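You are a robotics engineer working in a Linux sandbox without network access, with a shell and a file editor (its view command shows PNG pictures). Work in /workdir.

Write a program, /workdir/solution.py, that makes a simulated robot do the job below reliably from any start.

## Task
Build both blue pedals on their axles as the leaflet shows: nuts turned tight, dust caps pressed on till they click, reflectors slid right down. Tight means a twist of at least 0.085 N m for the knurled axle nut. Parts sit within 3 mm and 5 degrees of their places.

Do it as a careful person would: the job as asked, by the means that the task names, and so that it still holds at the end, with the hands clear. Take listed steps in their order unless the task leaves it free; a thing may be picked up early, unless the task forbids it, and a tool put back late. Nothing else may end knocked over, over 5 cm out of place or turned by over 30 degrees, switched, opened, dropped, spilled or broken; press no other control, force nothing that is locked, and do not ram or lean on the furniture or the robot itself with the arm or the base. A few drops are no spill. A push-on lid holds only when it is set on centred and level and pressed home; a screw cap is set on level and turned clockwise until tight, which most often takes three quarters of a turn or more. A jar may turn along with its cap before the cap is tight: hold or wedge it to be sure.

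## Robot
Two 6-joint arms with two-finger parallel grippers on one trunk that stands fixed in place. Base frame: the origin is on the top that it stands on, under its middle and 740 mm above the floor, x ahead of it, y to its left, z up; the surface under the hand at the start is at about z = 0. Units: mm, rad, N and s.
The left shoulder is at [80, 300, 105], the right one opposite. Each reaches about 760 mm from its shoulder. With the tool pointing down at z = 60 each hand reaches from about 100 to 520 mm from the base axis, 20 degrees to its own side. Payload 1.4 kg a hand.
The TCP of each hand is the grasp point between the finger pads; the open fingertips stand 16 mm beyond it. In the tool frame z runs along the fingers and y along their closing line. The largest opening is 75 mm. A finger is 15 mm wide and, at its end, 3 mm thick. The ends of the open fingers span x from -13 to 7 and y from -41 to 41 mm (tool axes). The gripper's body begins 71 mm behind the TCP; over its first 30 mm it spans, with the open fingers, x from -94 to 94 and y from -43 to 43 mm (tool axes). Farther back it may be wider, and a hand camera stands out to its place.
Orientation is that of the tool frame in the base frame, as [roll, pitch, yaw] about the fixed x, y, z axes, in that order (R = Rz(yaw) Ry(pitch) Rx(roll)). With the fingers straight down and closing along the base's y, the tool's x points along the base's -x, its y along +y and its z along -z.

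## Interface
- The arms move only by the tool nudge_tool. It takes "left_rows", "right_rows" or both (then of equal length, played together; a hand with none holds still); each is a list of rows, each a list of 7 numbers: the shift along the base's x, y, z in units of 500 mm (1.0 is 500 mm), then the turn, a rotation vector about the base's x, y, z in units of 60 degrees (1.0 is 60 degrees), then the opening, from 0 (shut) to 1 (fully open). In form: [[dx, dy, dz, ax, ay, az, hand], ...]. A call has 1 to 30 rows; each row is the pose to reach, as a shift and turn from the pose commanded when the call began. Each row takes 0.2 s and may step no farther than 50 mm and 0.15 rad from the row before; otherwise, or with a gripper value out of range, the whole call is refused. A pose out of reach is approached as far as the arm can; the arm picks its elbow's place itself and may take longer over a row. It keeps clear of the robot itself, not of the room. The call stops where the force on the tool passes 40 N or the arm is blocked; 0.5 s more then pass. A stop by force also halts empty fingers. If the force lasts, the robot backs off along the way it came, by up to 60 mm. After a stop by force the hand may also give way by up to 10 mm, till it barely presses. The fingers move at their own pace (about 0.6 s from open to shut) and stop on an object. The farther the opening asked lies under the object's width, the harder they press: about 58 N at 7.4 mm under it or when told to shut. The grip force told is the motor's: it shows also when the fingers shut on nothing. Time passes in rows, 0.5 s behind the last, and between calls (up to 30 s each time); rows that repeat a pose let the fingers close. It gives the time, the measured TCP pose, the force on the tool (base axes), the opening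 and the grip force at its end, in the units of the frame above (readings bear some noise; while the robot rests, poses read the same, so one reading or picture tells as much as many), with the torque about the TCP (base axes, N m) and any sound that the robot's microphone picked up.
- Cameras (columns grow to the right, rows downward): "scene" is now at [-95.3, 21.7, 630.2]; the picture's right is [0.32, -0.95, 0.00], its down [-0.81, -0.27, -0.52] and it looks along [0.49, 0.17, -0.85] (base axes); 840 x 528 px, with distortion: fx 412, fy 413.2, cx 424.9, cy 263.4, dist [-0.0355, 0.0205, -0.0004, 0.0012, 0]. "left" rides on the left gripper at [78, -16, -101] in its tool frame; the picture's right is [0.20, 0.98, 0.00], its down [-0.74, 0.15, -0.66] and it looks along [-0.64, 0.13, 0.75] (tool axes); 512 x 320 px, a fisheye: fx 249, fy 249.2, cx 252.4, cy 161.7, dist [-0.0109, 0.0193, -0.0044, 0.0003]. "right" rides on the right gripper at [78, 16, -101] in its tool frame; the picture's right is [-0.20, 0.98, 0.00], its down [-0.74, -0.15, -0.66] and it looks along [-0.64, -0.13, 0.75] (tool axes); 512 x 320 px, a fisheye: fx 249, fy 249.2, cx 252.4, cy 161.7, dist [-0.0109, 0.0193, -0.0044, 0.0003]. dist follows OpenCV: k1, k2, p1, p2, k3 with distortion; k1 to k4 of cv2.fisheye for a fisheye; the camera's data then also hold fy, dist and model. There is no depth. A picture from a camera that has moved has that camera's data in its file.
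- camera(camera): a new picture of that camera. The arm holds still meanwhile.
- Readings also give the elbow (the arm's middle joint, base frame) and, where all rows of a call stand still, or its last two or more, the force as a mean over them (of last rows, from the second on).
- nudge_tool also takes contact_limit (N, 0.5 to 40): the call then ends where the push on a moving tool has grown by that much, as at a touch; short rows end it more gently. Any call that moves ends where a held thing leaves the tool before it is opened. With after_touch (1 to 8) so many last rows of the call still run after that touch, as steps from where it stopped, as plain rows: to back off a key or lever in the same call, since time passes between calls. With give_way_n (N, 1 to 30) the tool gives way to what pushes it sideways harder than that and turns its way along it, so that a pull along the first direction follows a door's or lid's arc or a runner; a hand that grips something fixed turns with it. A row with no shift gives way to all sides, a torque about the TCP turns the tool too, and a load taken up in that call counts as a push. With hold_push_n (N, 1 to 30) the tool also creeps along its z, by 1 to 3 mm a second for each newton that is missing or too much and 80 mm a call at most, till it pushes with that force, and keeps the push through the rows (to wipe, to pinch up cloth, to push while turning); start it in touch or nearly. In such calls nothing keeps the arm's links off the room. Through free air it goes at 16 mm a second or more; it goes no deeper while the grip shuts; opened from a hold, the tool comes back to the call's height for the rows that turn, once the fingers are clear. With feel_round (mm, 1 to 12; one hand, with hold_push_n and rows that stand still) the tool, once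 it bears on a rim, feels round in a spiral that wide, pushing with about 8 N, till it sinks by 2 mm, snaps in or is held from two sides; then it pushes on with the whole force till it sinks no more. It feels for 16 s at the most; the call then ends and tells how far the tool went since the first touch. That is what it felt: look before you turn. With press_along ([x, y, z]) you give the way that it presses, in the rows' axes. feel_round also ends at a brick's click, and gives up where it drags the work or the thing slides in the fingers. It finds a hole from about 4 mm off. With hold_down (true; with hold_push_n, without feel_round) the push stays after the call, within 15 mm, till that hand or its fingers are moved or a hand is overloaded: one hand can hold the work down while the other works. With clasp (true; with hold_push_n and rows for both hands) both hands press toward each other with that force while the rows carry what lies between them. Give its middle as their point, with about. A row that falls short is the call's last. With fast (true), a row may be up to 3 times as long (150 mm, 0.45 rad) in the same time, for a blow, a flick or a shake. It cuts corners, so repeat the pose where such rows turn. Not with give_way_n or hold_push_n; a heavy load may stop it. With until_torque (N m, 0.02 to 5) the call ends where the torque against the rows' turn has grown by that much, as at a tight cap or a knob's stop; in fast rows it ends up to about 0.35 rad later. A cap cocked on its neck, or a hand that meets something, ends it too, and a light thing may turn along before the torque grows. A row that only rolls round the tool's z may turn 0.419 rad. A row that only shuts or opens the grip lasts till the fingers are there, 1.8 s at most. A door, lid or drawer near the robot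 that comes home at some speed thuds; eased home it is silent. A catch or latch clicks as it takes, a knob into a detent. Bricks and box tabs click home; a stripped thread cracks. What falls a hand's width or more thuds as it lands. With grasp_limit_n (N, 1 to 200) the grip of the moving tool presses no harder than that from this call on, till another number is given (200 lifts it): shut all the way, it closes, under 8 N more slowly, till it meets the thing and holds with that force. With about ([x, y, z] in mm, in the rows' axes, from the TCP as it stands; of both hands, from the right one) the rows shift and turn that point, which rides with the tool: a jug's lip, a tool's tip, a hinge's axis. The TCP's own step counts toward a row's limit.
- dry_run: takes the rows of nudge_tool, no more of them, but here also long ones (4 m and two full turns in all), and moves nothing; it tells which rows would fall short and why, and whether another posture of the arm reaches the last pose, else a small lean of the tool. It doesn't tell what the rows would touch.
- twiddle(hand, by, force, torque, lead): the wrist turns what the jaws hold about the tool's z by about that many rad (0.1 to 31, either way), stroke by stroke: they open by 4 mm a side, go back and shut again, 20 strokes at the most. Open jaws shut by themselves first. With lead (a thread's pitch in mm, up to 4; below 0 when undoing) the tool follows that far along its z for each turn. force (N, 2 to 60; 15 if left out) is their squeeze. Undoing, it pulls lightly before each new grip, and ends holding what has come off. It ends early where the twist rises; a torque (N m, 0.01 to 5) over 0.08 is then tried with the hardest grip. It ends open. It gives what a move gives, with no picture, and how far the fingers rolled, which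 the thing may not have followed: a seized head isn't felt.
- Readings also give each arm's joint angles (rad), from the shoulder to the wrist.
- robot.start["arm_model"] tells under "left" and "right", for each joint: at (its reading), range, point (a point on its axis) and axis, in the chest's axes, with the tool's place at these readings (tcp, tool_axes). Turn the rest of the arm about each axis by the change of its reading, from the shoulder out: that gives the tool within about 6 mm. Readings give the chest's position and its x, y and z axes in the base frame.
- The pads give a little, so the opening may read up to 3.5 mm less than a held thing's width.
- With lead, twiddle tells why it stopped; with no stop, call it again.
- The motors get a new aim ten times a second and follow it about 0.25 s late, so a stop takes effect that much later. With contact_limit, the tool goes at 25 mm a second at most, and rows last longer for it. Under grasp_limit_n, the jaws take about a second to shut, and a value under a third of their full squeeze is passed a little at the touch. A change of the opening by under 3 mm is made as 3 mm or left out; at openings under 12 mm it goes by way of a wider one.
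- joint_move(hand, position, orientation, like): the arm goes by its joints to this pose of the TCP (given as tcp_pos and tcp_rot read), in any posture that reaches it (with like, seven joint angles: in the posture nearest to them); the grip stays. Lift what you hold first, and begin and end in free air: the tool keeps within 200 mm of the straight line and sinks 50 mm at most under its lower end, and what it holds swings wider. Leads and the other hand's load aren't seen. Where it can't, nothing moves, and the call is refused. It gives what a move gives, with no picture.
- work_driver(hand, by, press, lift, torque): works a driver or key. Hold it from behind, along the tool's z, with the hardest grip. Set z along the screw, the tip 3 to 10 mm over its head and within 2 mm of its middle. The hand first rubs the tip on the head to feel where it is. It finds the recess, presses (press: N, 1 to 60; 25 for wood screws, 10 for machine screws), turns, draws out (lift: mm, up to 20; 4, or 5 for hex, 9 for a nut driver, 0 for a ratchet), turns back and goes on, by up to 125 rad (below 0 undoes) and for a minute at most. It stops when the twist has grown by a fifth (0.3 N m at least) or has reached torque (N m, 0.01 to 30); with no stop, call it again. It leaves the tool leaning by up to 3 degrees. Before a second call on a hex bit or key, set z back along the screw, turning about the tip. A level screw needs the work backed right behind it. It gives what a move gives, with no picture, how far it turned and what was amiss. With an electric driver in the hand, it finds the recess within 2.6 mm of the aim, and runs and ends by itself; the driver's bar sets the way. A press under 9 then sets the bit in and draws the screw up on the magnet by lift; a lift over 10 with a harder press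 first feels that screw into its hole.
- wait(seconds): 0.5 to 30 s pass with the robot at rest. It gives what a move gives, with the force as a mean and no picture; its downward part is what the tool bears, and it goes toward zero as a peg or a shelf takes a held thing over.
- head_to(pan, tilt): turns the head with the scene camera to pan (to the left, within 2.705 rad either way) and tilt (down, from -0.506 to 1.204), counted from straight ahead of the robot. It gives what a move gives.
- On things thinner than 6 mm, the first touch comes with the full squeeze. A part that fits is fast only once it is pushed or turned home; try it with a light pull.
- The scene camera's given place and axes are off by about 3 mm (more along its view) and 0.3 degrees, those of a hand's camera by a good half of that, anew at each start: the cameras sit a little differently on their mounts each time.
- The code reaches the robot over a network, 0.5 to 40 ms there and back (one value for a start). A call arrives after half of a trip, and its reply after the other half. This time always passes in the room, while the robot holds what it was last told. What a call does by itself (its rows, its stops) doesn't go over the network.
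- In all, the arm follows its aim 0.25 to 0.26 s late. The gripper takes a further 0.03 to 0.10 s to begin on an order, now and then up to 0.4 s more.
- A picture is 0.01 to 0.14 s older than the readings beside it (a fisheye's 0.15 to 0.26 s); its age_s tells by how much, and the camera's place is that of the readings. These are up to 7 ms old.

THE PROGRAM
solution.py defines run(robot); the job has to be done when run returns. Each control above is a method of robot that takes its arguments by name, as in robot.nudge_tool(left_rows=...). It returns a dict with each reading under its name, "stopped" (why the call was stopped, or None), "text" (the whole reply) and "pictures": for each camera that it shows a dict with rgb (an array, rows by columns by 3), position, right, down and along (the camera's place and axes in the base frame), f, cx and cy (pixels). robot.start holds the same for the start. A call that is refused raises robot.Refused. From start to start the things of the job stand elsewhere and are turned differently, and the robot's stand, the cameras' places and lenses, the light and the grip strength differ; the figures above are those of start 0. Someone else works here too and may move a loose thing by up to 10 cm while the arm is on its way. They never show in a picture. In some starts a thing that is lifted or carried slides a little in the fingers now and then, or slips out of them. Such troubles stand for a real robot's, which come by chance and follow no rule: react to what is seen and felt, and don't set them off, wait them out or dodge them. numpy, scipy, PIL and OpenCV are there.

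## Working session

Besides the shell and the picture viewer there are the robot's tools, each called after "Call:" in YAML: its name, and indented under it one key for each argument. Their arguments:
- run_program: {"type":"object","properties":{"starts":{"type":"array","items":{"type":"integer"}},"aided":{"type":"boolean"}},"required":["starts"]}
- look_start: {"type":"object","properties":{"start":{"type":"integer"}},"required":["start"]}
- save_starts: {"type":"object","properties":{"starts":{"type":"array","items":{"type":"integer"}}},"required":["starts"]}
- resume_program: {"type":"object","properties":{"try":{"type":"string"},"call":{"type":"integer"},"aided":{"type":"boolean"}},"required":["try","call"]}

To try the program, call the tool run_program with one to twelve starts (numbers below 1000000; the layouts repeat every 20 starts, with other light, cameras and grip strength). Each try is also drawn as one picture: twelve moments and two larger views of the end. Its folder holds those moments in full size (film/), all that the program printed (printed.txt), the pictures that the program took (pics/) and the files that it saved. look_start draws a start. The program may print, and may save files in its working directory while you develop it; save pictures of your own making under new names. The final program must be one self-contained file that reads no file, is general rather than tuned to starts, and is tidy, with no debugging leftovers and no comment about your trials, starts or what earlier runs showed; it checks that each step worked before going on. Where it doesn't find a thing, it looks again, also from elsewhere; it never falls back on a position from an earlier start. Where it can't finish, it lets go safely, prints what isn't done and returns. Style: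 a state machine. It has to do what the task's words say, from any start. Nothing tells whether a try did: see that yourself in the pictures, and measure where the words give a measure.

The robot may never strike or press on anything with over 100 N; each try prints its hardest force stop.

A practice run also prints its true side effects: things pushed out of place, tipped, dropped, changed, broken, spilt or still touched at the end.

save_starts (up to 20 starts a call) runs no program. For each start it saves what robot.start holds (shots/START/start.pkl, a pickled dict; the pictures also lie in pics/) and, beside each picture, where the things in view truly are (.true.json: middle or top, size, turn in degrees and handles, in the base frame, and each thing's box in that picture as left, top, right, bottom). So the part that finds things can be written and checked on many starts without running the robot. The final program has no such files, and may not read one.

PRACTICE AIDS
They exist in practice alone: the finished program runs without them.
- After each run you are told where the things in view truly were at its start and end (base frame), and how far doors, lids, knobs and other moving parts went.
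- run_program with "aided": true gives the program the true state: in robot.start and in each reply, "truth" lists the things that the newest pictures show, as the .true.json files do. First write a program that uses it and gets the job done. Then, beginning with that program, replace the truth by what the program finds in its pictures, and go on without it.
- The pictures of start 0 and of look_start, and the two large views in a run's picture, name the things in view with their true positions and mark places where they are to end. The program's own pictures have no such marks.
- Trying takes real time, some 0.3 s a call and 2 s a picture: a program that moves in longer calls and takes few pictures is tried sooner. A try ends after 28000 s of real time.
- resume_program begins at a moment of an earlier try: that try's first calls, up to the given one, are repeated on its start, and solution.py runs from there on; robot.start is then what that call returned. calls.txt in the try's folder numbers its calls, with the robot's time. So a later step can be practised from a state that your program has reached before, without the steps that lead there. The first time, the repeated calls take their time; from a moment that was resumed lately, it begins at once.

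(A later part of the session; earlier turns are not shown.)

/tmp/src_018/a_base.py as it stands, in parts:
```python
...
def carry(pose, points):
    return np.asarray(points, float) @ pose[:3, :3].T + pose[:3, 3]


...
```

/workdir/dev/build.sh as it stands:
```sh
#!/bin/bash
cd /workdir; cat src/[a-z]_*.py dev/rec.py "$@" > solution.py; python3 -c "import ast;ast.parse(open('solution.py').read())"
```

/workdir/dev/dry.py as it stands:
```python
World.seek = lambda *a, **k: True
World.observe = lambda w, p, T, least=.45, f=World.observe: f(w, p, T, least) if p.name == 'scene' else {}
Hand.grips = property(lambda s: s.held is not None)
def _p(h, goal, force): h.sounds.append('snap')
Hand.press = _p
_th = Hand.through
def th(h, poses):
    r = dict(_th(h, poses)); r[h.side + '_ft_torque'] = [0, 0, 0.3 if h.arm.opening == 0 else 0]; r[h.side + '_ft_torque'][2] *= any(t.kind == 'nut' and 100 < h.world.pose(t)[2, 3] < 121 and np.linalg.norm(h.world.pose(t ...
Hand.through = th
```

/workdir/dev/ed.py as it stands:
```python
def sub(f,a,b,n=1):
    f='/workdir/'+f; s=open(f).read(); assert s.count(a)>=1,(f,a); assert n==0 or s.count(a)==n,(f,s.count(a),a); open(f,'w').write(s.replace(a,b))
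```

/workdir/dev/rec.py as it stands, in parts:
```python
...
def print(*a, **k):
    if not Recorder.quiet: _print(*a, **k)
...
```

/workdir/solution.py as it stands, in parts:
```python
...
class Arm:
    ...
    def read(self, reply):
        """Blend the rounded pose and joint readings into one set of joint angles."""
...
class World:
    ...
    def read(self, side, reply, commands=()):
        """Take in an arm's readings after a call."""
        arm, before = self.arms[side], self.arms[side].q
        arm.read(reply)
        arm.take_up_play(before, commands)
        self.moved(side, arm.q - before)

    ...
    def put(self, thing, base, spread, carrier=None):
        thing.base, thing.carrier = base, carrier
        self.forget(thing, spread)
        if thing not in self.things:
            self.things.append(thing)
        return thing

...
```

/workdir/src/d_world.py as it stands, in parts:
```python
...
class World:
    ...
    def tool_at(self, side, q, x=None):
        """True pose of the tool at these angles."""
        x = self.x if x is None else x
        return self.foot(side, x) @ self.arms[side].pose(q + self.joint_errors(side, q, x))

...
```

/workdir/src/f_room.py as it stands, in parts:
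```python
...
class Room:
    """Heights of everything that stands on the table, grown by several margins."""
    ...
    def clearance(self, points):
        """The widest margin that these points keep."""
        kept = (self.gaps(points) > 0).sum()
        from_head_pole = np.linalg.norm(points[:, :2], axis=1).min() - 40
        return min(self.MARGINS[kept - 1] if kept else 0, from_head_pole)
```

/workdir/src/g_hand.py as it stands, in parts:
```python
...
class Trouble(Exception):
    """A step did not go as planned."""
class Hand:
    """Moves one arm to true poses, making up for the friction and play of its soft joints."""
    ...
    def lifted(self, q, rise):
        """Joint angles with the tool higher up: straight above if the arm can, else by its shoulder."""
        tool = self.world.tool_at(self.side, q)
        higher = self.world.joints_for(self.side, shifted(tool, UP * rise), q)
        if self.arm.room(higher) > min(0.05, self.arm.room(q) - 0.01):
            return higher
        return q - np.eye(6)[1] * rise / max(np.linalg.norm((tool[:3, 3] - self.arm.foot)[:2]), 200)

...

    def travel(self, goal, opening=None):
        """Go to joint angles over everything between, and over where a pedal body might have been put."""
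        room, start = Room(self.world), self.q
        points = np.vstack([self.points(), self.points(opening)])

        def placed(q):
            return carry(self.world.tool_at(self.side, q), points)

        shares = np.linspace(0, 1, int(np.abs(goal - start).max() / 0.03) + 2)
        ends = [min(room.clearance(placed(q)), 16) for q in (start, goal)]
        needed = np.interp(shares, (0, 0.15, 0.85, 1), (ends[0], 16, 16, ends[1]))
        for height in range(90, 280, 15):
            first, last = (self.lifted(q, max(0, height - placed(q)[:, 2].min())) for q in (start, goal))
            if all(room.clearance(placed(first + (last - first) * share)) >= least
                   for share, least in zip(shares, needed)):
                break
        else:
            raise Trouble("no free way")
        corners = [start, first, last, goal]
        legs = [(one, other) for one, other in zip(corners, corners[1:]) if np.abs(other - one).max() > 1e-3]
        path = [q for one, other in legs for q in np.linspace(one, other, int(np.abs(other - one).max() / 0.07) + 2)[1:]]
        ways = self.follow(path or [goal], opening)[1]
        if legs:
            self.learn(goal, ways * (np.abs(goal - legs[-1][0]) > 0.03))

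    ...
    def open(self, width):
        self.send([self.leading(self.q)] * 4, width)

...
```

```bash
cd /workdir; grep -B6 -A3 XX /tmp/d11.txt | head -50; echo; grep -B6 -A3 XX /tmp/d12.txt | head -60; grep XX /tmp/d12.txt | awk '{$1="";print}' | sort | uniq -c
```

```text
#1058 == check 
#1083 == approach reflector left cost 2.8 lean 12 -90 -90 from [170.9 -62.1   5. ]
#1088 == grasp 
#1089    glide to z 52.1 miss [0.3 0.1 0.1] F [0.4, -1.8, -0.9] w 21.000000000000004
#1091    take reflector 0.98 at [170.9 -61.9   5. ] moved [0.  0.1 0. ] w 20.0 0.1 
#1093 == bring 
#1093    XX Trouble('no free way')
bring: no free way
#1093 == recover 
#1094 == bring 
#1094    XX Trouble('no free way')
bring: no free way
#1094 == recover 
#1095 == bring 
#1095    XX Trouble('no free way')
bring: no free way
#1095 == recover 
#1096 == bring 
#1096    XX Trouble('no free way')
bring: no free way
#1096 == recover 
#1097 == set_down 
--
#1154 == check 
#1167 == approach reflector left cost 2.8 lean 12 -90 -90 from [171.2 -26.1   5. ]
#1172 == grasp 
#1173    glide to z 52.1 miss [0.3 0.1 0.1] F [0.4, -1.8, -0.9] w 21.000000000000004
#1175    take reflector 0.98 at [171.2 -25.9   5. ] moved [ 0.   0.2 -0. ] w 20.0 0.1 
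#1177 == bring 
#1177    XX Trouble('no free way')
bring: no free way
#1177 == recover 
#1178 == bring 
#1178    XX Trouble('no free way')
bring: no free way
#1178 == recover 
#1179 == bring 
#1179    XX Trouble('no free way')
bring: no free way
#1179 == recover 
#1180 == bring 
#1180    XX Trouble('no free way')
bring: no free way
#1180 == recover 
#1181 == set_down 

#236 == check 
#358 == approach body right cost 2.2 lean 30 -30 -30 from [127.7 172.    0. ]
#364 == grasp 
#365    glide to z 83.9 miss [ 0.2 -0.   0. ] F [0.0, 0.9, -0.1] w 40.3
#367    take body 0.92 at [127.8 171.9   0. ] moved [ 0.1 -0.1  0. ] w 20.0 0.1 
#369 == bring 
#369    XX Trouble('no free way')
bring: no free way
#369 == recover 
#370 == bring 
#370    XX Trouble('no free way')
bring: no free way
#370 == recover 
#371 == bring 
#371    XX Trouble('no free way')
bring: no free way
#371 == recover 
#372 == bring 
#372    XX Trouble('no free way')
bring: no free way
#372 == recover 
#373 == set_down 
#389 == bring 
#389    XX Trouble('no free way')
bring: no free way
#389 == recover 
#390 == bring 
#390    XX Trouble('no free way')
bring: no free way
#390 == recover 
#391 == bring 
#391    XX Trouble('no free way')
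bring: no free way
#391 == recover 
#392 == bring 
#392    XX Trouble('no free way')
bring: no free way
#392 == recover 
#393 == set_down 
#409 == bring 
#409    XX Trouble('no free way')
bring: no free way
#409 == recover 
#410 == bring 
#410    XX Trouble('no free way')
bring: no free way
#410 == recover 
#411 == bring 
#411    XX Trouble('no free way')
bring: no free way
#411 == recover 
#412 == bring 
#412    XX Trouble('no free way')
bring: no free way
#412 == recover 
#413 == set_down 
#429 == bring 
#429    XX Trouble('no free way')
bring: no free way
#429 == recover 
     38  XX Trouble('no free way')
```

```bash
cd /workdir; export OMP_NUM_THREADS=1 OPENBLAS_NUM_THREADS=1
cp dev/dry.py /tmp/dry0.py; cat >> dev/dry.py <<'E'
_tr = Hand.travel
def tr(self, goal, opening=None):
    try: return _tr(self, goal, opening)
    except Trouble:
        room, start = Room(self.world), self.q
        points = np.vstack([self.points(), self.points(opening)]); placed = lambda q: carry(self.world.tool_at(self.side, q), points)
        print(start, goal, room.clearance(placed(start)), room.clearance(placed(goal)))
        for height in (90, 150, 210):
            first, last = (self.lifted(q, max(0, height - placed(q)[:, 2].min())) for q in (start, goal))
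            print(height, [(round(room.clearance(placed(first + (last - first) * s))), round(np.linalg.norm(placed(first + (last - first) * s)[:, :2], axis=1).min())) for s in np.linspace(0, 1, 12)])
        raise SystemExit
Hand.travel = tr
E
(timeout 200 python3 dev/sim.py 11 | tail -4) & (timeout 200 python3 dev/sim.py 12 | tail -4); wait; cp /tmp/dry0.py dev/dry.py
```

```text
[1.5 0.6 1.1 1.1 2.  0.9] [ 0.7  0.4  0.9  1.3  1.4 -0.3] 16 10
90 [(26, 88), (26, 90), (26, 93), (26, 106), (26, 120), (26, 141), (26, 166), (26, 194), (26, 223), (26, 253), (6, 283), (10, 313)]
150 [(-8, 32), (14, 54), (26, 71), (26, 86), (26, 105), (26, 130), (26, 158), (26, 188), (26, 219), (26, 250), (16, 281), (16, 313)]
210 [(-28, 12), (-17, 23), (8, 48), (26, 68), (26, 92), (26, 119), (26, 148), (26, 178), (26, 207), (26, 234), (26, 260), (26, 286)]
[1.3 0.4 1.5 1.2 1.8 1.2] [0.7 0.3 1.2 1.4 1.7 0.7] 10 10
90 [(26, 82), (16, 89), (16, 98), (26, 110), (26, 122), (26, 136), (26, 150), (16, 164), (10, 178), (3, 192), (3, 205), (10, 219)]
150 [(7, 47), (19, 59), (26, 73), (26, 88), (26, 103), (26, 119), (26, 134), (26, 149), (16, 164), (10, 179), (10, 194), (16, 209)]
210 [(-13, 27), (3, 43), (17, 57), (26, 72), (26, 87), (26, 101), (26, 116), (26, 131), (26, 146), (26, 161), (26, 175), (26, 190)]
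```

```bash
cd /workdir; export OMP_NUM_THREADS=1 OPENBLAS_NUM_THREADS=1
python3 - <<'E'
exec(open('/workdir/dev/ed.py').read())
s=open('/workdir/src/g_hand.py').read()
a=s.index('    def travel(self'); b=s.index('        legs = [(one, other)')
s=s[:a]+'''    def route(self, goal, opening):
        """Corners of a way over everything between, and over where a pedal body might have been put."""
        room, start = Room(self.world), self.q
        points = np.vstack([self.points(), self.points(opening)])

        def placed(q):
            return carry(self.world.tool_at(self.side, q), points)

        firsts, lasts = ([self.lifted(q, max(0, height - placed(q)[:, 2].min())) for height in range(90, 280, 15)]
                         for q in (start, goal))
        pairs = sorted(product(range(len(firsts)), repeat=2), key=lambda pair: (max(pair), -min(pair)))
        shares = np.linspace(0, 1, int(np.abs(goal - start).max() / 0.03) + 2)
        for margin, (first, last) in product((16, 6), ((firsts[i], lasts[j]) for i, j in pairs)):
            ends = [min(room.clearance(placed(q)), margin) for q in (start, goal)]
            needed = np.interp(shares, (0, 0.15, 0.85, 1), (ends[0], margin, margin, ends[1]))
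            if all(room.clearance(placed(first + (last - first) * share)) >= least
                   for share, least in zip(shares, needed)):
                return [start, first, last, goal]
        raise Trouble("no free way")

    def travel(self, goal, opening=None):
        """Go to joint angles through free air."""
        corners = self.route(goal, opening)
'''+s[b:]
open('/workdir/src/g_hand.py','w').write(s)
E
(timeout 200 python3 dev/sim.py 11 | grep "XX\|approach\|dry") & (timeout 200 python3 dev/sim.py 12 | grep "XX\|dry"); wait; dev/build.sh; wc -l solution.py
```

```text
dry run ok, dry_run calls 334
#184 == approach red right cost 1.1 lean 12 -15 -60 from [171.7  29.9  13. ]
#272 == approach red left cost 1.3 lean 18 -165 -135 from [ 169.8 -190.1   13. ]
#294 == approach body right cost 1.5 lean 24 -75 -75 from [ 430.8 -194.3   -0. ]
#319 == approach body left cost 1.5 lean 24 -150 -150 from [399.2 156.    0. ]
#519 == approach green right cost 1.4 lean 12 -15 -45 from [172.1  84.9  13. ]
#611 == approach green left cost 1.8 lean 24 -165 -135 from [ 169.3 -245.1   13. ]
#687 == approach nut right cost 2.5 lean 12 60 -60 from [236.9  77.4   0. ]
#821 == approach nut left cost 2.7 lean 18 -75 -135 from [ 261.2 -177.5    0. ]
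#958 == approach cap left cost 1.3 lean 12 -30 -135 from [255.5 164.6   0. ]
#978 == approach cap right cost 1.4 lean 12 0 -60 from [ 328.6 -273.3   -0. ]
#1041 == approach reflector right cost 2.3 lean 12 -90 -90 from [170.6 -98.1   5. ]
#1083 == approach reflector left cost 2.8 lean 12 -90 -90 from [170.9 -62.1   5. ]
#1114 == approach reflector right cost 2.9 lean 12 -90 -90 from [171.2 -26.1   5. ]
#1142 == approach reflector right cost 3.4 lean 18 -90 -90 from [ 170.3 -134.1    5. ]
dry run ok, dry_run calls 670
1905 solution.py
```

Call:
run_program:
  starts: [100,101,102,103,104,105,106,107,108,109,110,111]
  aided: true

```text
start 100: the program ran to its end; ended at 2037 s after 1217 calls; force stops 0; side effects: none; picture: runs/020_start100/film.png
truly, at the start (base frame, mm): large red bearing middle [256.0, 127.0, 17.0], turned -90.0 degrees; pedal body middle [165.0, 217.0, 39.0], turned 153.0 degrees; small green bearing middle [256.0, 182.0, 17.0], turned -90.0 degrees; pedal reflector middle [255.0, 71.0, 37.0], turned -90.0 degrees; pedal reflector middle [255.0, 35.0, 37.0], turned -90.0 degrees; large red bearing middle [254.0, -93.0, 17.0], turned -90.0 degrees; pedal body middle [258.0, -205.0, 39.0], turned 177.0 degrees; small green bearing middle [253.0, -148.0, 17.0], turned -90.0 degrees; pedal reflector middle [255.0, -1.0, 37.0], turned -90.0 degrees; pedal reflector middle [254.0, -37.0, 37.0], turned -90.0 degrees; knurled axle nut middle [448.0, 201.0, 6.0], turned 96.0 degrees; pedal dust cap middle [286.0, 262.0, 11.0], turned 53.0 degrees; knurled axle nut middle [427.0, -150.0, 6.0], turned 131.0 degrees; pedal dust cap middle [476.0, -131.0, 11.0], turned 128.0 degrees; arbor spacer middle [425.0, -300.0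, 6.0], turned -90.0 degrees; arbor spacer middle [315.0, -400.0, 77.0], turned -90.0 degrees
truly, at the end (base frame, mm): pedal body middle [385.0, -10.0, 76.0], turned 89.0 degrees; pedal reflector middle [386.0, 27.0, 81.0], turned -92.0 degrees; pedal reflector middle [385.0, 167.0, 81.0], turned -90.0 degrees; pedal body middle [385.0, 130.0, 76.0], turned -91.0 degrees; pedal reflector middle [384.0, 93.0, 81.0], turned -90.0 degrees; pedal reflector middle [384.0, -47.0, 81.0], turned -91.0 degrees; pedal dust cap middle [385.0, 130.0, 126.0], turned 23.0 degrees; pedal dust cap middle [385.0, -10.0, 126.0], turned 142.0 degrees; arbor spacer middle [315.0, -400.0, 77.0], turned -90.0 degrees; steel wire wheel middle [315.0, -400.0, 65.0], turned -90.0 degrees; stripping disc middle [425.0, -380.0, 7.0], turned -90.0 degrees; folded grey shorts middle [356.0, 510.0, 24.0], turned -89.0 degrees; brass wheel middle [275.0, -280.0, 6.0], turned -90.0 degrees; arbor flange middle [425.0, -460.0, 5.0], turned -90.0 degrees; arbor spacer middle [425.0, -300.0, 6.0], turned -90.0 degrees; folded grey shorts middle [362.0, 516.0, 8.0], turned -91.0 degrees
grasp: the fingers met something
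grasp: the fingers met something
Both pedals are built.
real 2777 s, cpu 90 s

start 101: the program ran to its end; ended at 1917 s after 965 calls; force stops 0; side effects: none; picture: runs/020_start101/film.png
truly, at the start (base frame, mm): large red bearing middle [271.0, 241.0, 17.0], turned -84.0 degrees; pedal body middle [163.0, 111.0, 39.0], turned 89.0 degrees; small green bearing middle [265.0, 296.0, 17.0], turned -84.0 degrees; pedal reflector middle [277.0, 185.0, 37.0], turned -84.0 degrees; pedal reflector middle [280.0, 150.0, 37.0], turned -84.0 degrees; large red bearing middle [294.0, 22.0, 17.0], turned -84.0 degrees; pedal body middle [438.0, -101.0, 39.0], turned -144.0 degrees; small green bearing middle [300.0, -32.0, 17.0], turned -84.0 degrees; pedal reflector middle [284.0, 114.0, 37.0], turned -84.0 degrees; pedal reflector middle [288.0, 78.0, 37.0], turned -84.0 degrees; knurled axle nut middle [451.0, 222.0, 6.0], turned -172.0 degrees; pedal dust cap middle [542.0, 293.0, 11.0], turned 55.0 degrees; knurled axle nut middle [312.0, -100.0, 6.0], turned 65.0 degrees; pedal dust cap middle [255.0, -91.0, 11.0], turned 18.0 degrees; arbor spacer middle [425.0, -300.0, 6.0], turned -90.0 degrees; arbor spacer middle [315.0, -400.0, 77.0], turned -90.0 degrees
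truly, at the end (base frame, mm): pedal body middle [385.0, 130.0, 76.0], turned 89.0 degrees; pedal reflector middle [385.0, 167.0, 81.0], turned -91.0 degrees; pedal reflector middle [385.0, 93.0, 81.0], turned -91.0 degrees; pedal body middle [385.0, -10.0, 76.0], turned -92.0 degrees; pedal reflector middle [387.0, 27.0, 81.0], turned -92.0 degrees; pedal reflector middle [384.0, -47.0, 81.0], turned -92.0 degrees; pedal dust cap middle [385.0, 130.0, 126.0], turned 24.0 degrees; pedal dust cap middle [385.0, -10.0, 126.0], turned 18.0 degrees; arbor spacer middle [315.0, -400.0, 77.0], turned -90.0 degrees; steel wire wheel middle [315.0, -400.0, 65.0], turned -90.0 degrees; folded grey shorts middle [356.0, 510.0, 24.0], turned -89.0 degrees; stripping disc middle [425.0, -380.0, 7.0], turned -90.0 degrees; brass wheel middle [275.0, -280.0, 6.0], turned -90.0 degrees; arbor flange middle [425.0, -460.0, 5.0], turned -90.0 degrees; folded grey shorts middle [362.0, 516.0, 8.0], turned -91.0 degrees; arbor spacer middle [425.0, -300.0, 6.0], turned -90.0 degrees
insert: the reflector catches at a height of 99 mm
Both pedals are built.
real 2559 s, cpu 86 s

start 102: the program ran to its end; ended at 3909 s after 1619 calls; force stops 0; side effects: none; picture: runs/020_start102/film.png
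truly, at the start (base frame, mm): large red bearing middle [220.0, 19.0, 17.0], turned -89.0 degrees; pedal body middle [402.0, 55.0, 39.0], turned -89.0 degrees; small green bearing middle [219.0, 74.0, 17.0], turned -89.0 degrees; pedal reflector middle [220.0, -37.0, 37.0], turned -89.0 degrees; pedal reflector middle [221.0, -73.0, 37.0], turned -89.0 degrees; large red bearing middle [222.0, -201.0, 17.0], turned -89.0 degrees; pedal body middle [275.0, -112.0, 39.0], turned -89.0 degrees; small green bearing middle [222.0, -256.0, 17.0], turned -89.0 degrees; pedal reflector middle [221.0, -109.0, 37.0], turned -89.0 degrees; pedal reflector middle [221.0, -145.0, 37.0], turned -89.0 degrees; knurled axle nut middle [401.0, 133.0, 6.0], turned -113.0 degrees; pedal dust cap middle [218.0, 201.0, 11.0], turned -8.0 degrees; knurled axle nut middle [402.0, -73.0, 6.0], turned 93.0 degrees; pedal dust cap middle [426.0, -179.0, 11.0], turned 125.0 degrees; arbor spacer middle [375.0, -400.0, 6.0], turned -90.0 degrees; folded grey shorts middle [306.0, 410.0, 24.0], turned -89.0 degrees
truly, at the end (base frame, mm): pedal body middle [335.0, 30.0, 76.0], turned -90.0 degrees; small green bearing middle [335.0, 30.0, 116.0], turned -121.0 degrees; pedal reflector middle [220.0, -37.0, 37.0], turned -89.0 degrees; pedal reflector middle [221.0, -73.0, 37.0], turned -89.0 degrees; pedal body middle [335.0, -110.0, 76.0], turned -89.0 degrees; small green bearing middle [335.0, -110.0, 116.0], turned -44.0 degrees; pedal reflector middle [221.0, -109.0, 37.0], turned -89.0 degrees; pedal reflector middle [221.0, -145.0, 37.0], turned -89.0 degrees; knurled axle nut middle [335.0, 30.0, 125.0], turned -127.0 degrees; pedal dust cap middle [218.0, 201.0, 11.0], turned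 -8.0 degrees; knurled axle nut middle [402.0, -73.0, 6.0], turned 93.0 degrees; pedal dust cap middle [426.0, -179.0, 11.0], turned 125.0 degrees; arbor spacer middle [265.0, -500.0, 77.0], turned -90.0 degrees; folded grey shorts middle [306.0, 410.0, 24.0], turned -89.0 degrees; steel wire wheel middle [265.0, -500.0, 65.0], turned -90.0 degrees; folded grey shorts middle [312.0, 416.0, 8.0], turned -91.0 degrees
approach: the nut is not where it was
tighten: the nut does not get tight
tighten: the nut does not get tight
tighten: the nut does not get tight
tighten: the nut does not get tight
tighten: the nut does not get tight
tighten: the nut does not get tight
tighten: the nut does not get tight
tighten: the nut does not get tight
tighten: the nut does not get tight
tighten: the nut does not get tight
tighten: the nut does not get tight
tighten: the nut does not get tight
tighten: the nut does not get tight
tighten: the nut does not get tight
tighten: the nut does not get tight
tighten: the nut does not get tight
tighten: the nut does not get tight
tighten: the nut does not get tight
tighten: the nut does not get tight
tighten: the nut does not get tight
tighten: the nut does not get tight
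tighten: the nut does not get tight
tighten: the nut does not get tight
tighten: the nut does not get tight
tighten: the nut does not get tight
tighten: the nut does not get tight
tighten: the nut does not get tight
tighten: the nut does not get tight
tighten: the nut does not get tight
tighten: the nut does not get tight
tighten: the nut does not get tight
tighten: the nut does not get tight
tighten: the nut does not get tight
tighten: the nut does not get tight
tighten: the nut does not get tight
tighten: the nut does not get tight
tighten: the nut does not get tight
tighten: the nut does not get tight
tighten: the nut does not get tight
Not done: nut, cap, reflector
real 5456 s, cpu 159 s

start 103: the program ran to its end; ended at 1738 s after 1085 calls; force stops 0; side effects: none; picture: runs/020_start103/film.png
truly, at the start (base frame, mm): large red bearing middle [238.0, 171.0, 17.0], turned -96.0 degrees; pedal body middle [417.0, 227.0, 39.0], turned 175.0 degrees; small green bearing middle [243.0, 226.0, 17.0], turned -96.0 degrees; pedal reflector middle [232.0, 116.0, 37.0], turned -96.0 degrees; pedal reflector middle [228.0, 80.0, 37.0], turned -96.0 degrees; large red bearing middle [215.0, -48.0, 17.0], turned -96.0 degrees; pedal body middle [394.0, -179.0, 39.0], turned -5.0 degrees; small green bearing middle [209.0, -102.0, 17.0], turned -96.0 degrees; pedal reflector middle [224.0, 44.0, 37.0], turned -96.0 degrees; pedal reflector middle [221.0, 8.0, 37.0], turned -96.0 degrees; knurled axle nut middle [317.0, 46.0, 6.0], turned -163.0 degrees; pedal dust cap middle [318.0, 266.0, 11.0], turned 82.0 degrees; knurled axle nut middle [443.0, -134.0, 6.0], turned 12.0 degrees; pedal dust cap middle [278.0, -174.0, 11.0], turned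 -47.0 degrees; arbor spacer middle [425.0, -300.0, 6.0], turned -90.0 degrees; arbor spacer middle [315.0, -400.0, 77.0], turned -90.0 degrees
truly, at the end (base frame, mm): pedal body middle [385.0, 130.0, 76.0], turned 90.0 degrees; small green bearing middle [385.0, 130.0, 117.0], turned -135.0 degrees; pedal reflector middle [231.0, 115.0, 37.0], turned -96.0 degrees; pedal reflector middle [228.0, 80.0, 37.0], turned -96.0 degrees; pedal body middle [385.0, -10.0, 76.0], turned 90.0 degrees; small green bearing middle [385.0, -10.0, 116.0], turned -60.0 degrees; pedal reflector middle [224.0, 44.0, 37.0], turned -96.0 degrees; pedal reflector middle [220.0, 8.0, 37.0], turned -96.0 degrees; knurled axle nut middle [317.0, 46.0, 6.0], turned -163.0 degrees; pedal dust cap middle [318.0, 266.0, 11.0], turned 82.0 degrees; knurled axle nut middle [385.0, -10.0, 125.0], turned 28.0 degrees; pedal dust cap middle [278.0, -174.0, 11.0], turned -47.0 degrees; arbor spacer middle [315.0, -400.0, 77.0], turned -90.0 degrees; steel wire wheel middle [315.0, -400.0, 65.0], turned -90.0 degrees; folded grey shorts middle [356.0, 510.0, 24.0], turned -89.0 degrees; stripping disc middle [425.0, -380.0, 7.0], turned -90.0 degrees
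approach: the nut is not where it was
approach: the nut is not where it was
approach: the nut is not where it was
tighten: the nut is not where it was
approach: the nut is not where it was
approach: the nut is not where it was
approach: the nut is not where it was
approach: the nut is not where it was
approach: the nut is not where it was
approach: the nut is not where it was
approach: the nut is not where it was
approach: the nut is not where it was
approach: the nut is not where it was
approach: the nut is not where it was
approach: the nut is not where it was
approach: the nut is not where it was
tighten: the nut is not where it was
tighten: the nut is not where it was
tighten: the nut is not where it was
approach: the nut is not where it was
approach: the nut is not where it was
approach: the nut is not where it was
approach: the nut is not where it was
tighten: the nut is not where it was
tighten: the nut is not where it was
approach: the nut is not where it was
approach: the nut is not where it was
approach: the nut is not where it was
tighten: the nut is not where it was
tighten: the nut is not where it was
approach: the nut is not where it was
approach: the nut is not where it was
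approach: the nut is not where it was
approach: the nut is not where it was
approach: the nut is not where it was
tighten: the nut is not where it was
approach: the nut is not where it was
approach: the nut is not where it was
approach: the nut is not where it was
tighten: the nut is not where it was
Not done: nut, cap, reflector
real 1935 s, cpu 208 s

start 104: the program ran to its end; ended at 1767 s after 929 calls; force stops 0; side effects: none; picture: runs/020_start104/film.png
truly, at the start (base frame, mm): large red bearing middle [262.0, 185.0, 17.0], turned -94.0 degrees; pedal body middle [459.0, 126.0, 39.0], turned -91.0 degrees; small green bearing middle [266.0, 240.0, 17.0], turned -94.0 degrees; pedal reflector middle [258.0, 129.0, 37.0], turned -94.0 degrees; pedal reflector middle [255.0, 93.0, 37.0], turned -94.0 degrees; large red bearing middle [246.0, -35.0, 17.0], turned -94.0 degrees; pedal body middle [310.0, -183.0, 39.0], turned 77.0 degrees; small green bearing middle [242.0, -89.0, 17.0], turned -94.0 degrees; pedal reflector middle [253.0, 57.0, 37.0], turned -94.0 degrees; pedal reflector middle [250.0, 21.0, 37.0], turned -94.0 degrees; knurled axle nut middle [315.0, 5.0, 6.0], turned -155.0 degrees; pedal dust cap middle [444.0, 216.0, 11.0], turned 120.0 degrees; knurled axle nut middle [427.0, -99.0, 6.0], turned -74.0 degrees; pedal dust cap middle [402.0, -182.0, 11.0], turned -11.0 degrees; arbor spacer middle [425.0, -300.0, 6.0], turned -90.0 degrees; arbor spacer middle [315.0, -400.0, 77.0], turned -90.0 degrees
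truly, at the end (base frame, mm): pedal body middle [385.0, 130.0, 76.0], turned -91.0 degrees; pedal reflector middle [385.0, 93.0, 81.0], turned -91.0 degrees; pedal reflector middle [386.0, 167.0, 81.0], turned -91.0 degrees; pedal body middle [385.0, -10.0, 76.0], turned 89.0 degrees; pedal reflector middle [386.0, 28.0, 81.0], turned -91.0 degrees; pedal reflector middle [385.0, -46.0, 81.0], turned -91.0 degrees; pedal dust cap middle [385.0, 130.0, 126.0], turned 106.0 degrees; pedal dust cap middle [385.0, -10.0, 126.0], turned 19.0 degrees; arbor spacer middle [315.0, -400.0, 77.0], turned -90.0 degrees; steel wire wheel middle [315.0, -400.0, 65.0], turned -90.0 degrees; stripping disc middle [425.0, -380.0, 7.0], turned -90.0 degrees; folded grey shorts middle [356.0, 510.0, 24.0], turned -89.0 degrees; brass wheel middle [275.0, -280.0, 6.0], turned -90.0 degrees; arbor flange middle [425.0, -460.0, 5.0], turned -90.0 degrees; arbor spacer middle [425.0, -300.0, 6.0], turned -90.0 degrees; folded grey shorts middle [362.0, 516.0, 8.0], turned -91.0 degrees
approach: the nut is not where it was
Both pedals are built.
real 2333 s, cpu 94 s

start 105: the program ran to its end; ended at 2090 s after 1182 calls; force stops 0; side effects: none; picture: runs/020_start105/film.png
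truly, at the start (base frame, mm): large red bearing middle [230.0, 217.0, 17.0], turned -93.0 degrees; pedal body middle [468.0, 91.0, 39.0], turned -155.0 degrees; small green bearing middle [233.0, 272.0, 17.0], turned -93.0 degrees; pedal reflector middle [228.0, 161.0, 37.0], turned -93.0 degrees; pedal reflector middle [226.0, 125.0, 37.0], turned -93.0 degrees; large red bearing middle [219.0, -2.0, 17.0], turned -93.0 degrees; pedal body middle [406.0, -166.0, 39.0], turned -52.0 degrees; small green bearing middle [216.0, -57.0, 17.0], turned -93.0 degrees; pedal reflector middle [224.0, 89.0, 37.0], turned -93.0 degrees; pedal reflector middle [222.0, 53.0, 37.0], turned -93.0 degrees; knurled axle nut middle [440.0, 251.0, 6.0], turned -178.0 degrees; pedal dust cap middle [305.0, 193.0, 11.0], turned -166.0 degrees; knurled axle nut middle [426.0, -65.0, 6.0], turned -126.0 degrees; pedal dust cap middle [289.0, -80.0, 11.0], turned -128.0 degrees; arbor spacer middle [315.0, -350.0, 77.0], turned -90.0 degrees; steel wire wheel middle [315.0, -350.0, 65.0], turned -90.0 degrees
truly, at the end (base frame, mm): pedal body middle [385.0, 180.0, 76.0], turned -90.0 degrees; pedal reflector middle [384.0, 217.0, 81.0], turned -90.0 degrees; pedal reflector middle [385.0, 143.0, 81.0], turned -90.0 degrees; pedal body middle [385.0, 40.0, 76.0], turned -90.0 degrees; pedal reflector middle [385.0, 3.0, 81.0], turned -90.0 degrees; pedal reflector middle [385.0, 77.0, 81.0], turned -90.0 degrees; pedal dust cap middle [385.0, 40.0, 126.0], turned 163.0 degrees; pedal dust cap middle [385.0, 180.0, 126.0], turned -83.0 degrees; arbor spacer middle [315.0, -350.0, 77.0], turned -90.0 degrees; steel wire wheel middle [315.0, -350.0, 65.0], turned -90.0 degrees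; arbor flange middle [425.0, -410.0, 5.0], turned -90.0 degrees; stripping disc middle [425.0, -330.0, 7.0], turned -90.0 degrees; scrap tray middle [295.0, -525.0, 14.0], turned -90.0 degrees; knurled arbor nut middle [425.0, -480.0, 9.0], turned -90.0 degrees; folded grey shorts middle [356.0, 560.0, 24.0], turned -89.0 degrees; brass wheel middle [275.0, -230.0, 6.0], turned -90.0 degrees
tighten: stopped in row 21 (left hand): the held thing left the tool; the commanded pose is now the measured one
tighten: stopped in row 22 (left hand): the held thing left the tool; the commanded pose is now the measured one
tighten: stopped in row 22 (left hand): the held thing left the tool; the commanded pose is now the measured one
Both pedals are built.
real 2734 s, cpu 91 s

start 106: the program ran to its end; ended at 4253 s after 2329 calls; force stops 0; side effects: pd outer is still touched; picture: runs/020_start106/film.png
truly, at the start (base frame, mm): large red bearing middle [228.0, 97.0, 17.0], turned -87.0 degrees; pedal body middle [428.0, 277.0, 39.0], turned 56.0 degrees; small green bearing middle [226.0, 152.0, 17.0], turned -87.0 degrees; pedal reflector middle [231.0, 42.0, 37.0], turned -87.0 degrees; pedal reflector middle [233.0, 6.0, 37.0], turned -87.0 degrees; large red bearing middle [240.0, -122.0, 17.0], turned -87.0 degrees; pedal body middle [453.0, -119.0, 39.0], turned -66.0 degrees; small green bearing middle [242.0, -177.0, 17.0], turned -87.0 degrees; pedal reflector middle [235.0, -30.0, 37.0], turned -87.0 degrees; pedal reflector middle [237.0, -66.0, 37.0], turned -87.0 degrees; knurled axle nut middle [303.0, 172.0, 6.0], turned 70.0 degrees; pedal dust cap middle [271.0, 229.0, 11.0], turned 82.0 degrees; knurled axle nut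 middle [296.0, -125.0, 6.0], turned 122.0 degrees; pedal dust cap middle [371.0, -184.0, 11.0], turned -100.0 degrees; arbor spacer middle [425.0, -300.0, 6.0], turned -90.0 degrees; arbor spacer middle [315.0, -400.0, 77.0], turned -90.0 degrees
truly, at the end (base frame, mm): pedal body middle [385.0, 130.0, 76.0], turned 90.0 degrees; small green bearing middle [385.0, 130.0, 117.0], turned -90.0 degrees; pedal reflector middle [231.0, 42.0, 37.0], turned -87.0 degrees; pedal reflector middle [233.0, 6.0, 37.0], turned -87.0 degrees; large red bearing middle [385.0, -10.0, 38.0], turned -106.0 degrees; pedal body middle [385.0, -10.0, 76.0], turned -92.0 degrees; small green bearing middle [159.0, 1.0, 9.0], turned -90.0 degrees; pedal reflector middle [235.0, -30.0, 37.0], turned -87.0 degrees; pedal dust cap middle [271.0, 229.0, 11.0], turned 82.0 degrees; knurled axle nut middle [296.0, -125.0, 6.0], turned 122.0 degrees; pedal dust cap middle [371.0, -184.0, 11.0], turned -100.0 degrees; pedal parts board middle [234.0, -12.0, 12.0], turned -87.0 degrees; arbor spacer middle [315.0, -400.0, 77.0], turned -90.0 degrees; steel wire wheel middle [315.0, -400.0, 65.0], turned -90.0 degrees; brass wheel middle [275.0, -280.0, 6.0], turned -90.0 degrees; stripping disc middle [425.0, -380.0, 7.0], turned -90.0 degrees
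insert: the green catches at a height of 118 mm
insert: the green catches at a height of 118 mm
insert: the green catches at a height of 118 mm
insert: the green catches at a height of 118 mm
insert: the green catches at a height of 5 mm
insert: the green catches at a height of 5 mm
insert: the green catches at a height of 5 mm
insert: the green catches at a height of 5 mm
insert: the green catches at a height of 5 mm
insert: the green catches at a height of 5 mm
insert: the green catches at a height of 5 mm
insert: the green catches at a height of 5 mm
insert: the green catches at a height of 5 mm
insert: the green catches at a height of 5 mm
insert: the green catches at a height of 5 mm
insert: the green catches at a height of 5 mm
insert: the green catches at a height of 5 mm
insert: the green catches at a height of 5 mm
insert: the green catches at a height of 5 mm
insert: the green catches at a height of 5 mm
insert: the green catches at a height of 5 mm
insert: the green catches at a height of 5 mm
insert: the green catches at a height of 5 mm
insert: the green catches at a height of 5 mm
insert: the green catches at a height of 5 mm
insert: the green catches at a height of 5 mm
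insert: the green catches at a height of 5 mm
insert: the green catches at a height of 5 mm
insert: the green catches at a height of 5 mm
insert: the green catches at a height of 5 mm
insert: the green catches at a height of 5 mm
insert: the green catches at a height of 5 mm
insert: the green catches at a height of 5 mm
insert: the green catches at a height of 5 mm
insert: the green catches at a height of 5 mm
insert: the green catches at a height of 5 mm
insert: the green catches at a height of 5 mm
insert: the green catches at a height of 5 mm
insert: the green catches at a height of 5 mm
insert: the green catches at a height of 5 mm
insert: the green catches at a height of 5 mm
insert: the green catches at a height of 5 mm
insert: the green catches at a height of 5 mm
insert: the green catches at a height of 5 mm
insert: the green catches at a height of 5 mm
insert: the green catches at a height of 5 mm
insert: the green catches at a height of 5 mm
insert: the green catches at a height of 5 mm
Not done: green, nut, cap, reflector
real 6209 s, cpu 123 s

start 107: the program ran to its end; ended at 1695 s after 1002 calls; force stops 0; side effects: none; picture: runs/020_start107/film.png
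truly, at the start (base frame, mm): large red bearing middle [260.0, 165.0, 17.0], turned -92.0 degrees; pedal body middle [297.0, 309.0, 39.0], turned 172.0 degrees; small green bearing middle [263.0, 220.0, 17.0], turned -92.0 degrees; pedal reflector middle [258.0, 109.0, 37.0], turned -92.0 degrees; pedal reflector middle [256.0, 73.0, 37.0], turned -92.0 degrees; large red bearing middle [251.0, -55.0, 17.0], turned -92.0 degrees; pedal body middle [126.0, -37.0, 39.0], turned 31.0 degrees; small green bearing middle [248.0, -110.0, 17.0], turned -92.0 degrees; pedal reflector middle [255.0, 37.0, 37.0], turned -92.0 degrees; pedal reflector middle [253.0, 1.0, 37.0], turned -92.0 degrees; knurled axle nut middle [418.0, 235.0, 6.0], turned -111.0 degrees; pedal dust cap middle [432.0, 278.0, 11.0], turned 13.0 degrees; knurled axle nut middle [390.0, -173.0, 6.0], turned -178.0 degrees; pedal dust cap middle [346.0, -248.0, 11.0], turned -48.0 degrees; arbor spacer middle [425.0, -300.0, 6.0], turned -90.0 degrees; arbor spacer middle [315.0, -400.0, 77.0], turned -90.0 degrees
truly, at the end (base frame, mm): pedal body middle [385.0, -10.0, 76.0], turned 89.0 degrees; pedal reflector middle [384.0, 93.0, 81.0], turned -89.0 degrees; pedal reflector middle [385.0, 167.0, 81.0], turned -91.0 degrees; pedal body middle [385.0, 130.0, 76.0], turned 90.0 degrees; pedal reflector middle [386.0, 26.0, 81.0], turned -92.0 degrees; pedal reflector middle [384.0, -48.0, 81.0], turned -92.0 degrees; pedal dust cap middle [385.0, 130.0, 126.0], turned -17.0 degrees; pedal dust cap middle [385.0, -10.0, 126.0], turned -19.0 degrees; arbor spacer middle [315.0, -400.0, 77.0], turned -90.0 degrees; steel wire wheel middle [315.0, -400.0, 65.0], turned -90.0 degrees; folded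 grey shorts middle [356.0, 510.0, 24.0], turned -89.0 degrees; stripping disc middle [425.0, -380.0, 7.0], turned -90.0 degrees; brass wheel middle [275.0, -280.0, 6.0], turned -90.0 degrees; arbor flange middle [425.0, -460.0, 5.0], turned -90.0 degrees; folded grey shorts middle [362.0, 516.0, 8.0], turned -91.0 degrees; arbor spacer middle [425.0, -300.0, 6.0], turned -90.0 degrees
Both pedals are built.
real 2237 s, cpu 80 s

start 108: the program ran to its end; ended at 1790 s after 1121 calls; force stops 0; side effects: none; picture: runs/020_start108/film.png
truly, at the start (base frame, mm): large red bearing middle [243.0, 135.0, 17.0], turned -94.0 degrees; pedal body middle [414.0, 300.0, 39.0], turned -17.0 degrees; small green bearing middle [247.0, 190.0, 17.0], turned -94.0 degrees; pedal reflector middle [238.0, 80.0, 37.0], turned -94.0 degrees; pedal reflector middle [236.0, 44.0, 37.0], turned -94.0 degrees; large red bearing middle [226.0, -84.0, 17.0], turned -94.0 degrees; pedal body middle [476.0, -3.0, 39.0], turned 76.0 degrees; small green bearing middle [221.0, -139.0, 17.0], turned -94.0 degrees; pedal reflector middle [233.0, 8.0, 37.0], turned -94.0 degrees; pedal reflector middle [230.0, -28.0, 37.0], turned -94.0 degrees; knurled axle nut middle [310.0, 168.0, 6.0], turned 152.0 degrees; pedal dust cap middle [224.0, 258.0, 11.0], turned -106.0 degrees; knurled axle nut middle [334.0, -105.0, 6.0], turned 29.0 degrees; pedal dust cap middle [385.0, -162.0, 11.0], turned 117.0 degrees; arbor spacer middle [425.0, -300.0, 6.0], turned -90.0 degrees; arbor spacer middle [315.0, -400.0, 77.0], turned -90.0 degrees
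truly, at the end (base frame, mm): pedal body middle [385.0, -10.0, 76.0], turned -90.0 degrees; pedal reflector middle [385.0, 27.0, 81.0], turned -91.0 degrees; pedal reflector middle [383.0, 93.0, 81.0], turned -91.0 degrees; pedal body middle [385.0, 130.0, 76.0], turned 88.0 degrees; pedal reflector middle [386.0, 167.0, 81.0], turned -92.0 degrees; pedal reflector middle [385.0, -48.0, 81.0], turned -90.0 degrees; pedal dust cap middle [385.0, 130.0, 126.0], turned -152.0 degrees; pedal dust cap middle [385.0, -10.0, 126.0], turned 132.0 degrees; arbor spacer middle [315.0, -400.0, 77.0], turned -90.0 degrees; steel wire wheel middle [315.0, -400.0, 65.0], turned -90.0 degrees; folded grey shorts middle [356.0, 510.0, 24.0], turned -89.0 degrees; stripping disc middle [425.0, -380.0, 7.0], turned -90.0 degrees; brass wheel middle [275.0, -280.0, 6.0], turned -90.0 degrees; arbor flange middle [425.0, -460.0, 5.0], turned -90.0 degrees; folded grey shorts middle [362.0, 516.0, 8.0], turned -91.0 degrees; arbor spacer middle [425.0, -300.0, 6.0], turned -90.0 degrees
insert: the reflector catches at a height of 99 mm
Both pedals are built.
real 2376 s, cpu 80 s

start 109: the program ran to its end; ended at 2063 s after 1366 calls; force stops 0; side effects: none; picture: runs/020_start109/film.png
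truly, at the start (base frame, mm): large red bearing middle [204.0, 181.0, 17.0], turned -92.0 degrees; pedal body middle [418.0, 260.0, 39.0], turned -46.0 degrees; small green bearing middle [205.0, 236.0, 17.0], turned -92.0 degrees; pedal reflector middle [202.0, 125.0, 37.0], turned -92.0 degrees; pedal reflector middle [201.0, 89.0, 37.0], turned -92.0 degrees; large red bearing middle [196.0, -39.0, 17.0], turned -92.0 degrees; pedal body middle [402.0, -138.0, 39.0], turned 177.0 degrees; small green bearing middle [195.0, -94.0, 17.0], turned -92.0 degrees; pedal reflector middle [199.0, 53.0, 37.0], turned -92.0 degrees; pedal reflector middle [198.0, 17.0, 37.0], turned -92.0 degrees; knurled axle nut middle [270.0, 233.0, 6.0], turned 134.0 degrees; pedal dust cap middle [376.0, 358.0, 11.0], turned 71.0 degrees; knurled axle nut middle [303.0, -58.0, 6.0], turned -6.0 degrees; pedal dust cap middle [317.0, -157.0, 11.0], turned 69.0 degrees; arbor spacer middle [265.0, -350.0, 77.0], turned -90.0 degrees; steel wire wheel middle [265.0, -350.0, 65.0], turned -90.0 degrees
truly, at the end (base frame, mm): pedal body middle [335.0, 180.0, 76.0], turned -90.0 degrees; pedal reflector middle [334.0, 3.0, 81.0], turned -91.0 degrees; pedal reflector middle [334.0, 217.0, 81.0], turned -90.0 degrees; pedal body middle [335.0, 40.0, 76.0], turned -91.0 degrees; pedal reflector middle [337.0, 77.0, 81.0], turned -90.0 degrees; pedal reflector middle [334.0, 143.0, 81.0], turned -90.0 degrees; pedal dust cap middle [335.0, 180.0, 126.0], turned 43.0 degrees; pedal dust cap middle [335.0, 40.0, 126.0], turned 84.0 degrees; arbor spacer middle [265.0, -350.0, 77.0], turned -90.0 degrees; steel wire wheel middle [265.0, -350.0, 65.0], turned -90.0 degrees; arbor flange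 middle [375.0, -410.0, 5.0], turned -90.0 degrees; stripping disc middle [375.0, -330.0, 7.0], turned -90.0 degrees; knurled arbor nut middle [375.0, -480.0, 9.0], turned -90.0 degrees; scrap tray middle [245.0, -525.0, 14.0], turned -90.0 degrees; folded grey shorts middle [306.0, 560.0, 24.0], turned -89.0 degrees; arbor spacer middle [375.0, -250.0, 6.0], turned -90.0 degrees
press_home: the nut is not down
approach: something holds the arm back
approach: something holds the arm back
Both pedals are built.
real 2925 s, cpu 89 s

start 110: the program ran to its end; ended at 1864 s after 1112 calls; force stops 0; side effects: none; picture: runs/020_start110/film.png
truly, at the start (base frame, mm): large red bearing middle [245.0, 244.0, 17.0], turned -88.0 degrees; pedal body middle [468.0, 285.0, 39.0], turned 4.0 degrees; small green bearing middle [244.0, 299.0, 17.0], turned -88.0 degrees; pedal reflector middle [247.0, 188.0, 37.0], turned -88.0 degrees; pedal reflector middle [249.0, 152.0, 37.0], turned -88.0 degrees; large red bearing middle [253.0, 24.0, 17.0], turned -88.0 degrees; pedal body middle [384.0, -177.0, 39.0], turned 158.0 degrees; small green bearing middle [255.0, -31.0, 17.0], turned -88.0 degrees; pedal reflector middle [250.0, 116.0, 37.0], turned -88.0 degrees; pedal reflector middle [251.0, 80.0, 37.0], turned -88.0 degrees; knurled axle nut middle [318.0, 156.0, 6.0], turned 6.0 degrees; pedal dust cap middle [334.0, 308.0, 11.0], turned -16.0 degrees; knurled axle nut middle [461.0, -114.0, 6.0], turned -93.0 degrees; pedal dust cap middle [246.0, -189.0, 11.0], turned 109.0 degrees; arbor spacer middle [425.0, -300.0, 6.0], turned -90.0 degrees; arbor spacer middle [315.0, -400.0, 77.0], turned -90.0 degrees
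truly, at the end (base frame, mm): pedal body middle [385.0, 130.0, 76.0], turned -90.0 degrees; pedal reflector middle [384.0, 167.0, 81.0], turned -89.0 degrees; pedal reflector middle [385.0, 27.0, 81.0], turned -91.0 degrees; pedal body middle [385.0, -10.0, 76.0], turned 89.0 degrees; pedal reflector middle [385.0, 93.0, 81.0], turned -90.0 degrees; pedal reflector middle [384.0, -46.0, 81.0], turned -89.0 degrees; pedal dust cap middle [385.0, 130.0, 126.0], turned -45.0 degrees; pedal dust cap middle [385.0, -10.0, 126.0], turned 173.0 degrees; arbor spacer middle [315.0, -400.0, 77.0], turned -90.0 degrees; steel wire wheel middle [315.0, -400.0, 65.0], turned -90.0 degrees; brass wheel middle [275.0, -280.0, 6.0], turned -90.0 degrees; folded grey shorts middle [356.0, 510.0, 24.0], turned -89.0 degrees; stripping disc middle [425.0, -380.0, 7.0], turned -90.0 degrees; arbor flange middle [425.0, -460.0, 5.0], turned -90.0 degrees; arbor spacer middle [425.0, -300.0, 6.0], turned -90.0 degrees; folded grey shorts middle [362.0, 516.0, 8.0], turned -91.0 degrees
approach: the cap is not where it was
Both pedals are built.
real 2583 s, cpu 86 s

start 111: the program ran to its end; ended at 2009 s after 1496 calls; force stops 1, the hardest at 57 N; side effects: none; picture: runs/020_start111/film.png
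truly, at the start (base frame, mm): large red bearing middle [170.0, 31.0, 17.0], turned -90.0 degrees; pedal body middle [397.0, 156.0, 39.0], turned 141.0 degrees; small green bearing middle [170.0, 86.0, 17.0], turned -90.0 degrees; pedal reflector middle [170.0, -25.0, 37.0], turned -90.0 degrees; pedal reflector middle [169.0, -61.0, 37.0], turned -90.0 degrees; large red bearing middle [169.0, -189.0, 17.0], turned -90.0 degrees; pedal body middle [430.0, -193.0, 39.0], turned 107.0 degrees; small green bearing middle [168.0, -244.0, 17.0], turned -90.0 degrees; pedal reflector middle [169.0, -97.0, 37.0], turned -90.0 degrees; pedal reflector middle [169.0, -133.0, 37.0], turned -90.0 degrees; knurled axle nut middle [235.0, 78.0, 6.0], turned -49.0 degrees; pedal dust cap middle [254.0, 165.0, 11.0], turned -165.0 degrees; knurled axle nut middle [260.0, -176.0, 6.0], turned 147.0 degrees; pedal dust cap middle [327.0, -272.0, 11.0], turned -169.0 degrees; arbor spacer middle [375.0, -400.0, 6.0], turned -90.0 degrees; folded grey shorts middle [306.0, 410.0, 24.0], turned -89.0 degrees
truly, at the end (base frame, mm): pedal body middle [335.0, 30.0, 76.0], turned 89.0 degrees; pedal reflector middle [335.0, -74.0, 81.0], turned -91.0 degrees; pedal reflector middle [336.0, 67.0, 81.0], turned -93.0 degrees; pedal body middle [335.0, -110.0, 76.0], turned 89.0 degrees; pedal reflector middle [335.0, -7.0, 81.0], turned -92.0 degrees; pedal reflector middle [335.0, -147.0, 81.0], turned -92.0 degrees; pedal dust cap middle [335.0, 30.0, 126.0], turned -180.0 degrees; pedal dust cap middle [335.0, -110.0, 126.0], turned -139.0 degrees; arbor spacer middle [265.0, -500.0, 77.0], turned -90.0 degrees; steel wire wheel middle [265.0, -500.0, 65.0], turned -90.0 degrees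; folded grey shorts middle [306.0, 410.0, 24.0], turned -89.0 degrees; folded grey shorts middle [312.0, 416.0, 8.0], turned -91.0 degrees; arbor spacer middle [375.0, -400.0, 6.0], turned -90.0 degrees; brass wheel middle [225.0, -380.0, 6.0], turned -90.0 degrees; stripping disc middle [375.0, -480.0, 7.0], turned -90.0 degrees; arbor flange middle [375.0, -560.0, 5.0], turned -90.0 degrees
release: stopped in row 1 (left hand): the force on the tool passed its limit at 57 N (the readings are from after the stop); the commanded pose is now the measured one
Both pedals are built.
real 2860 s, cpu 84 s
```

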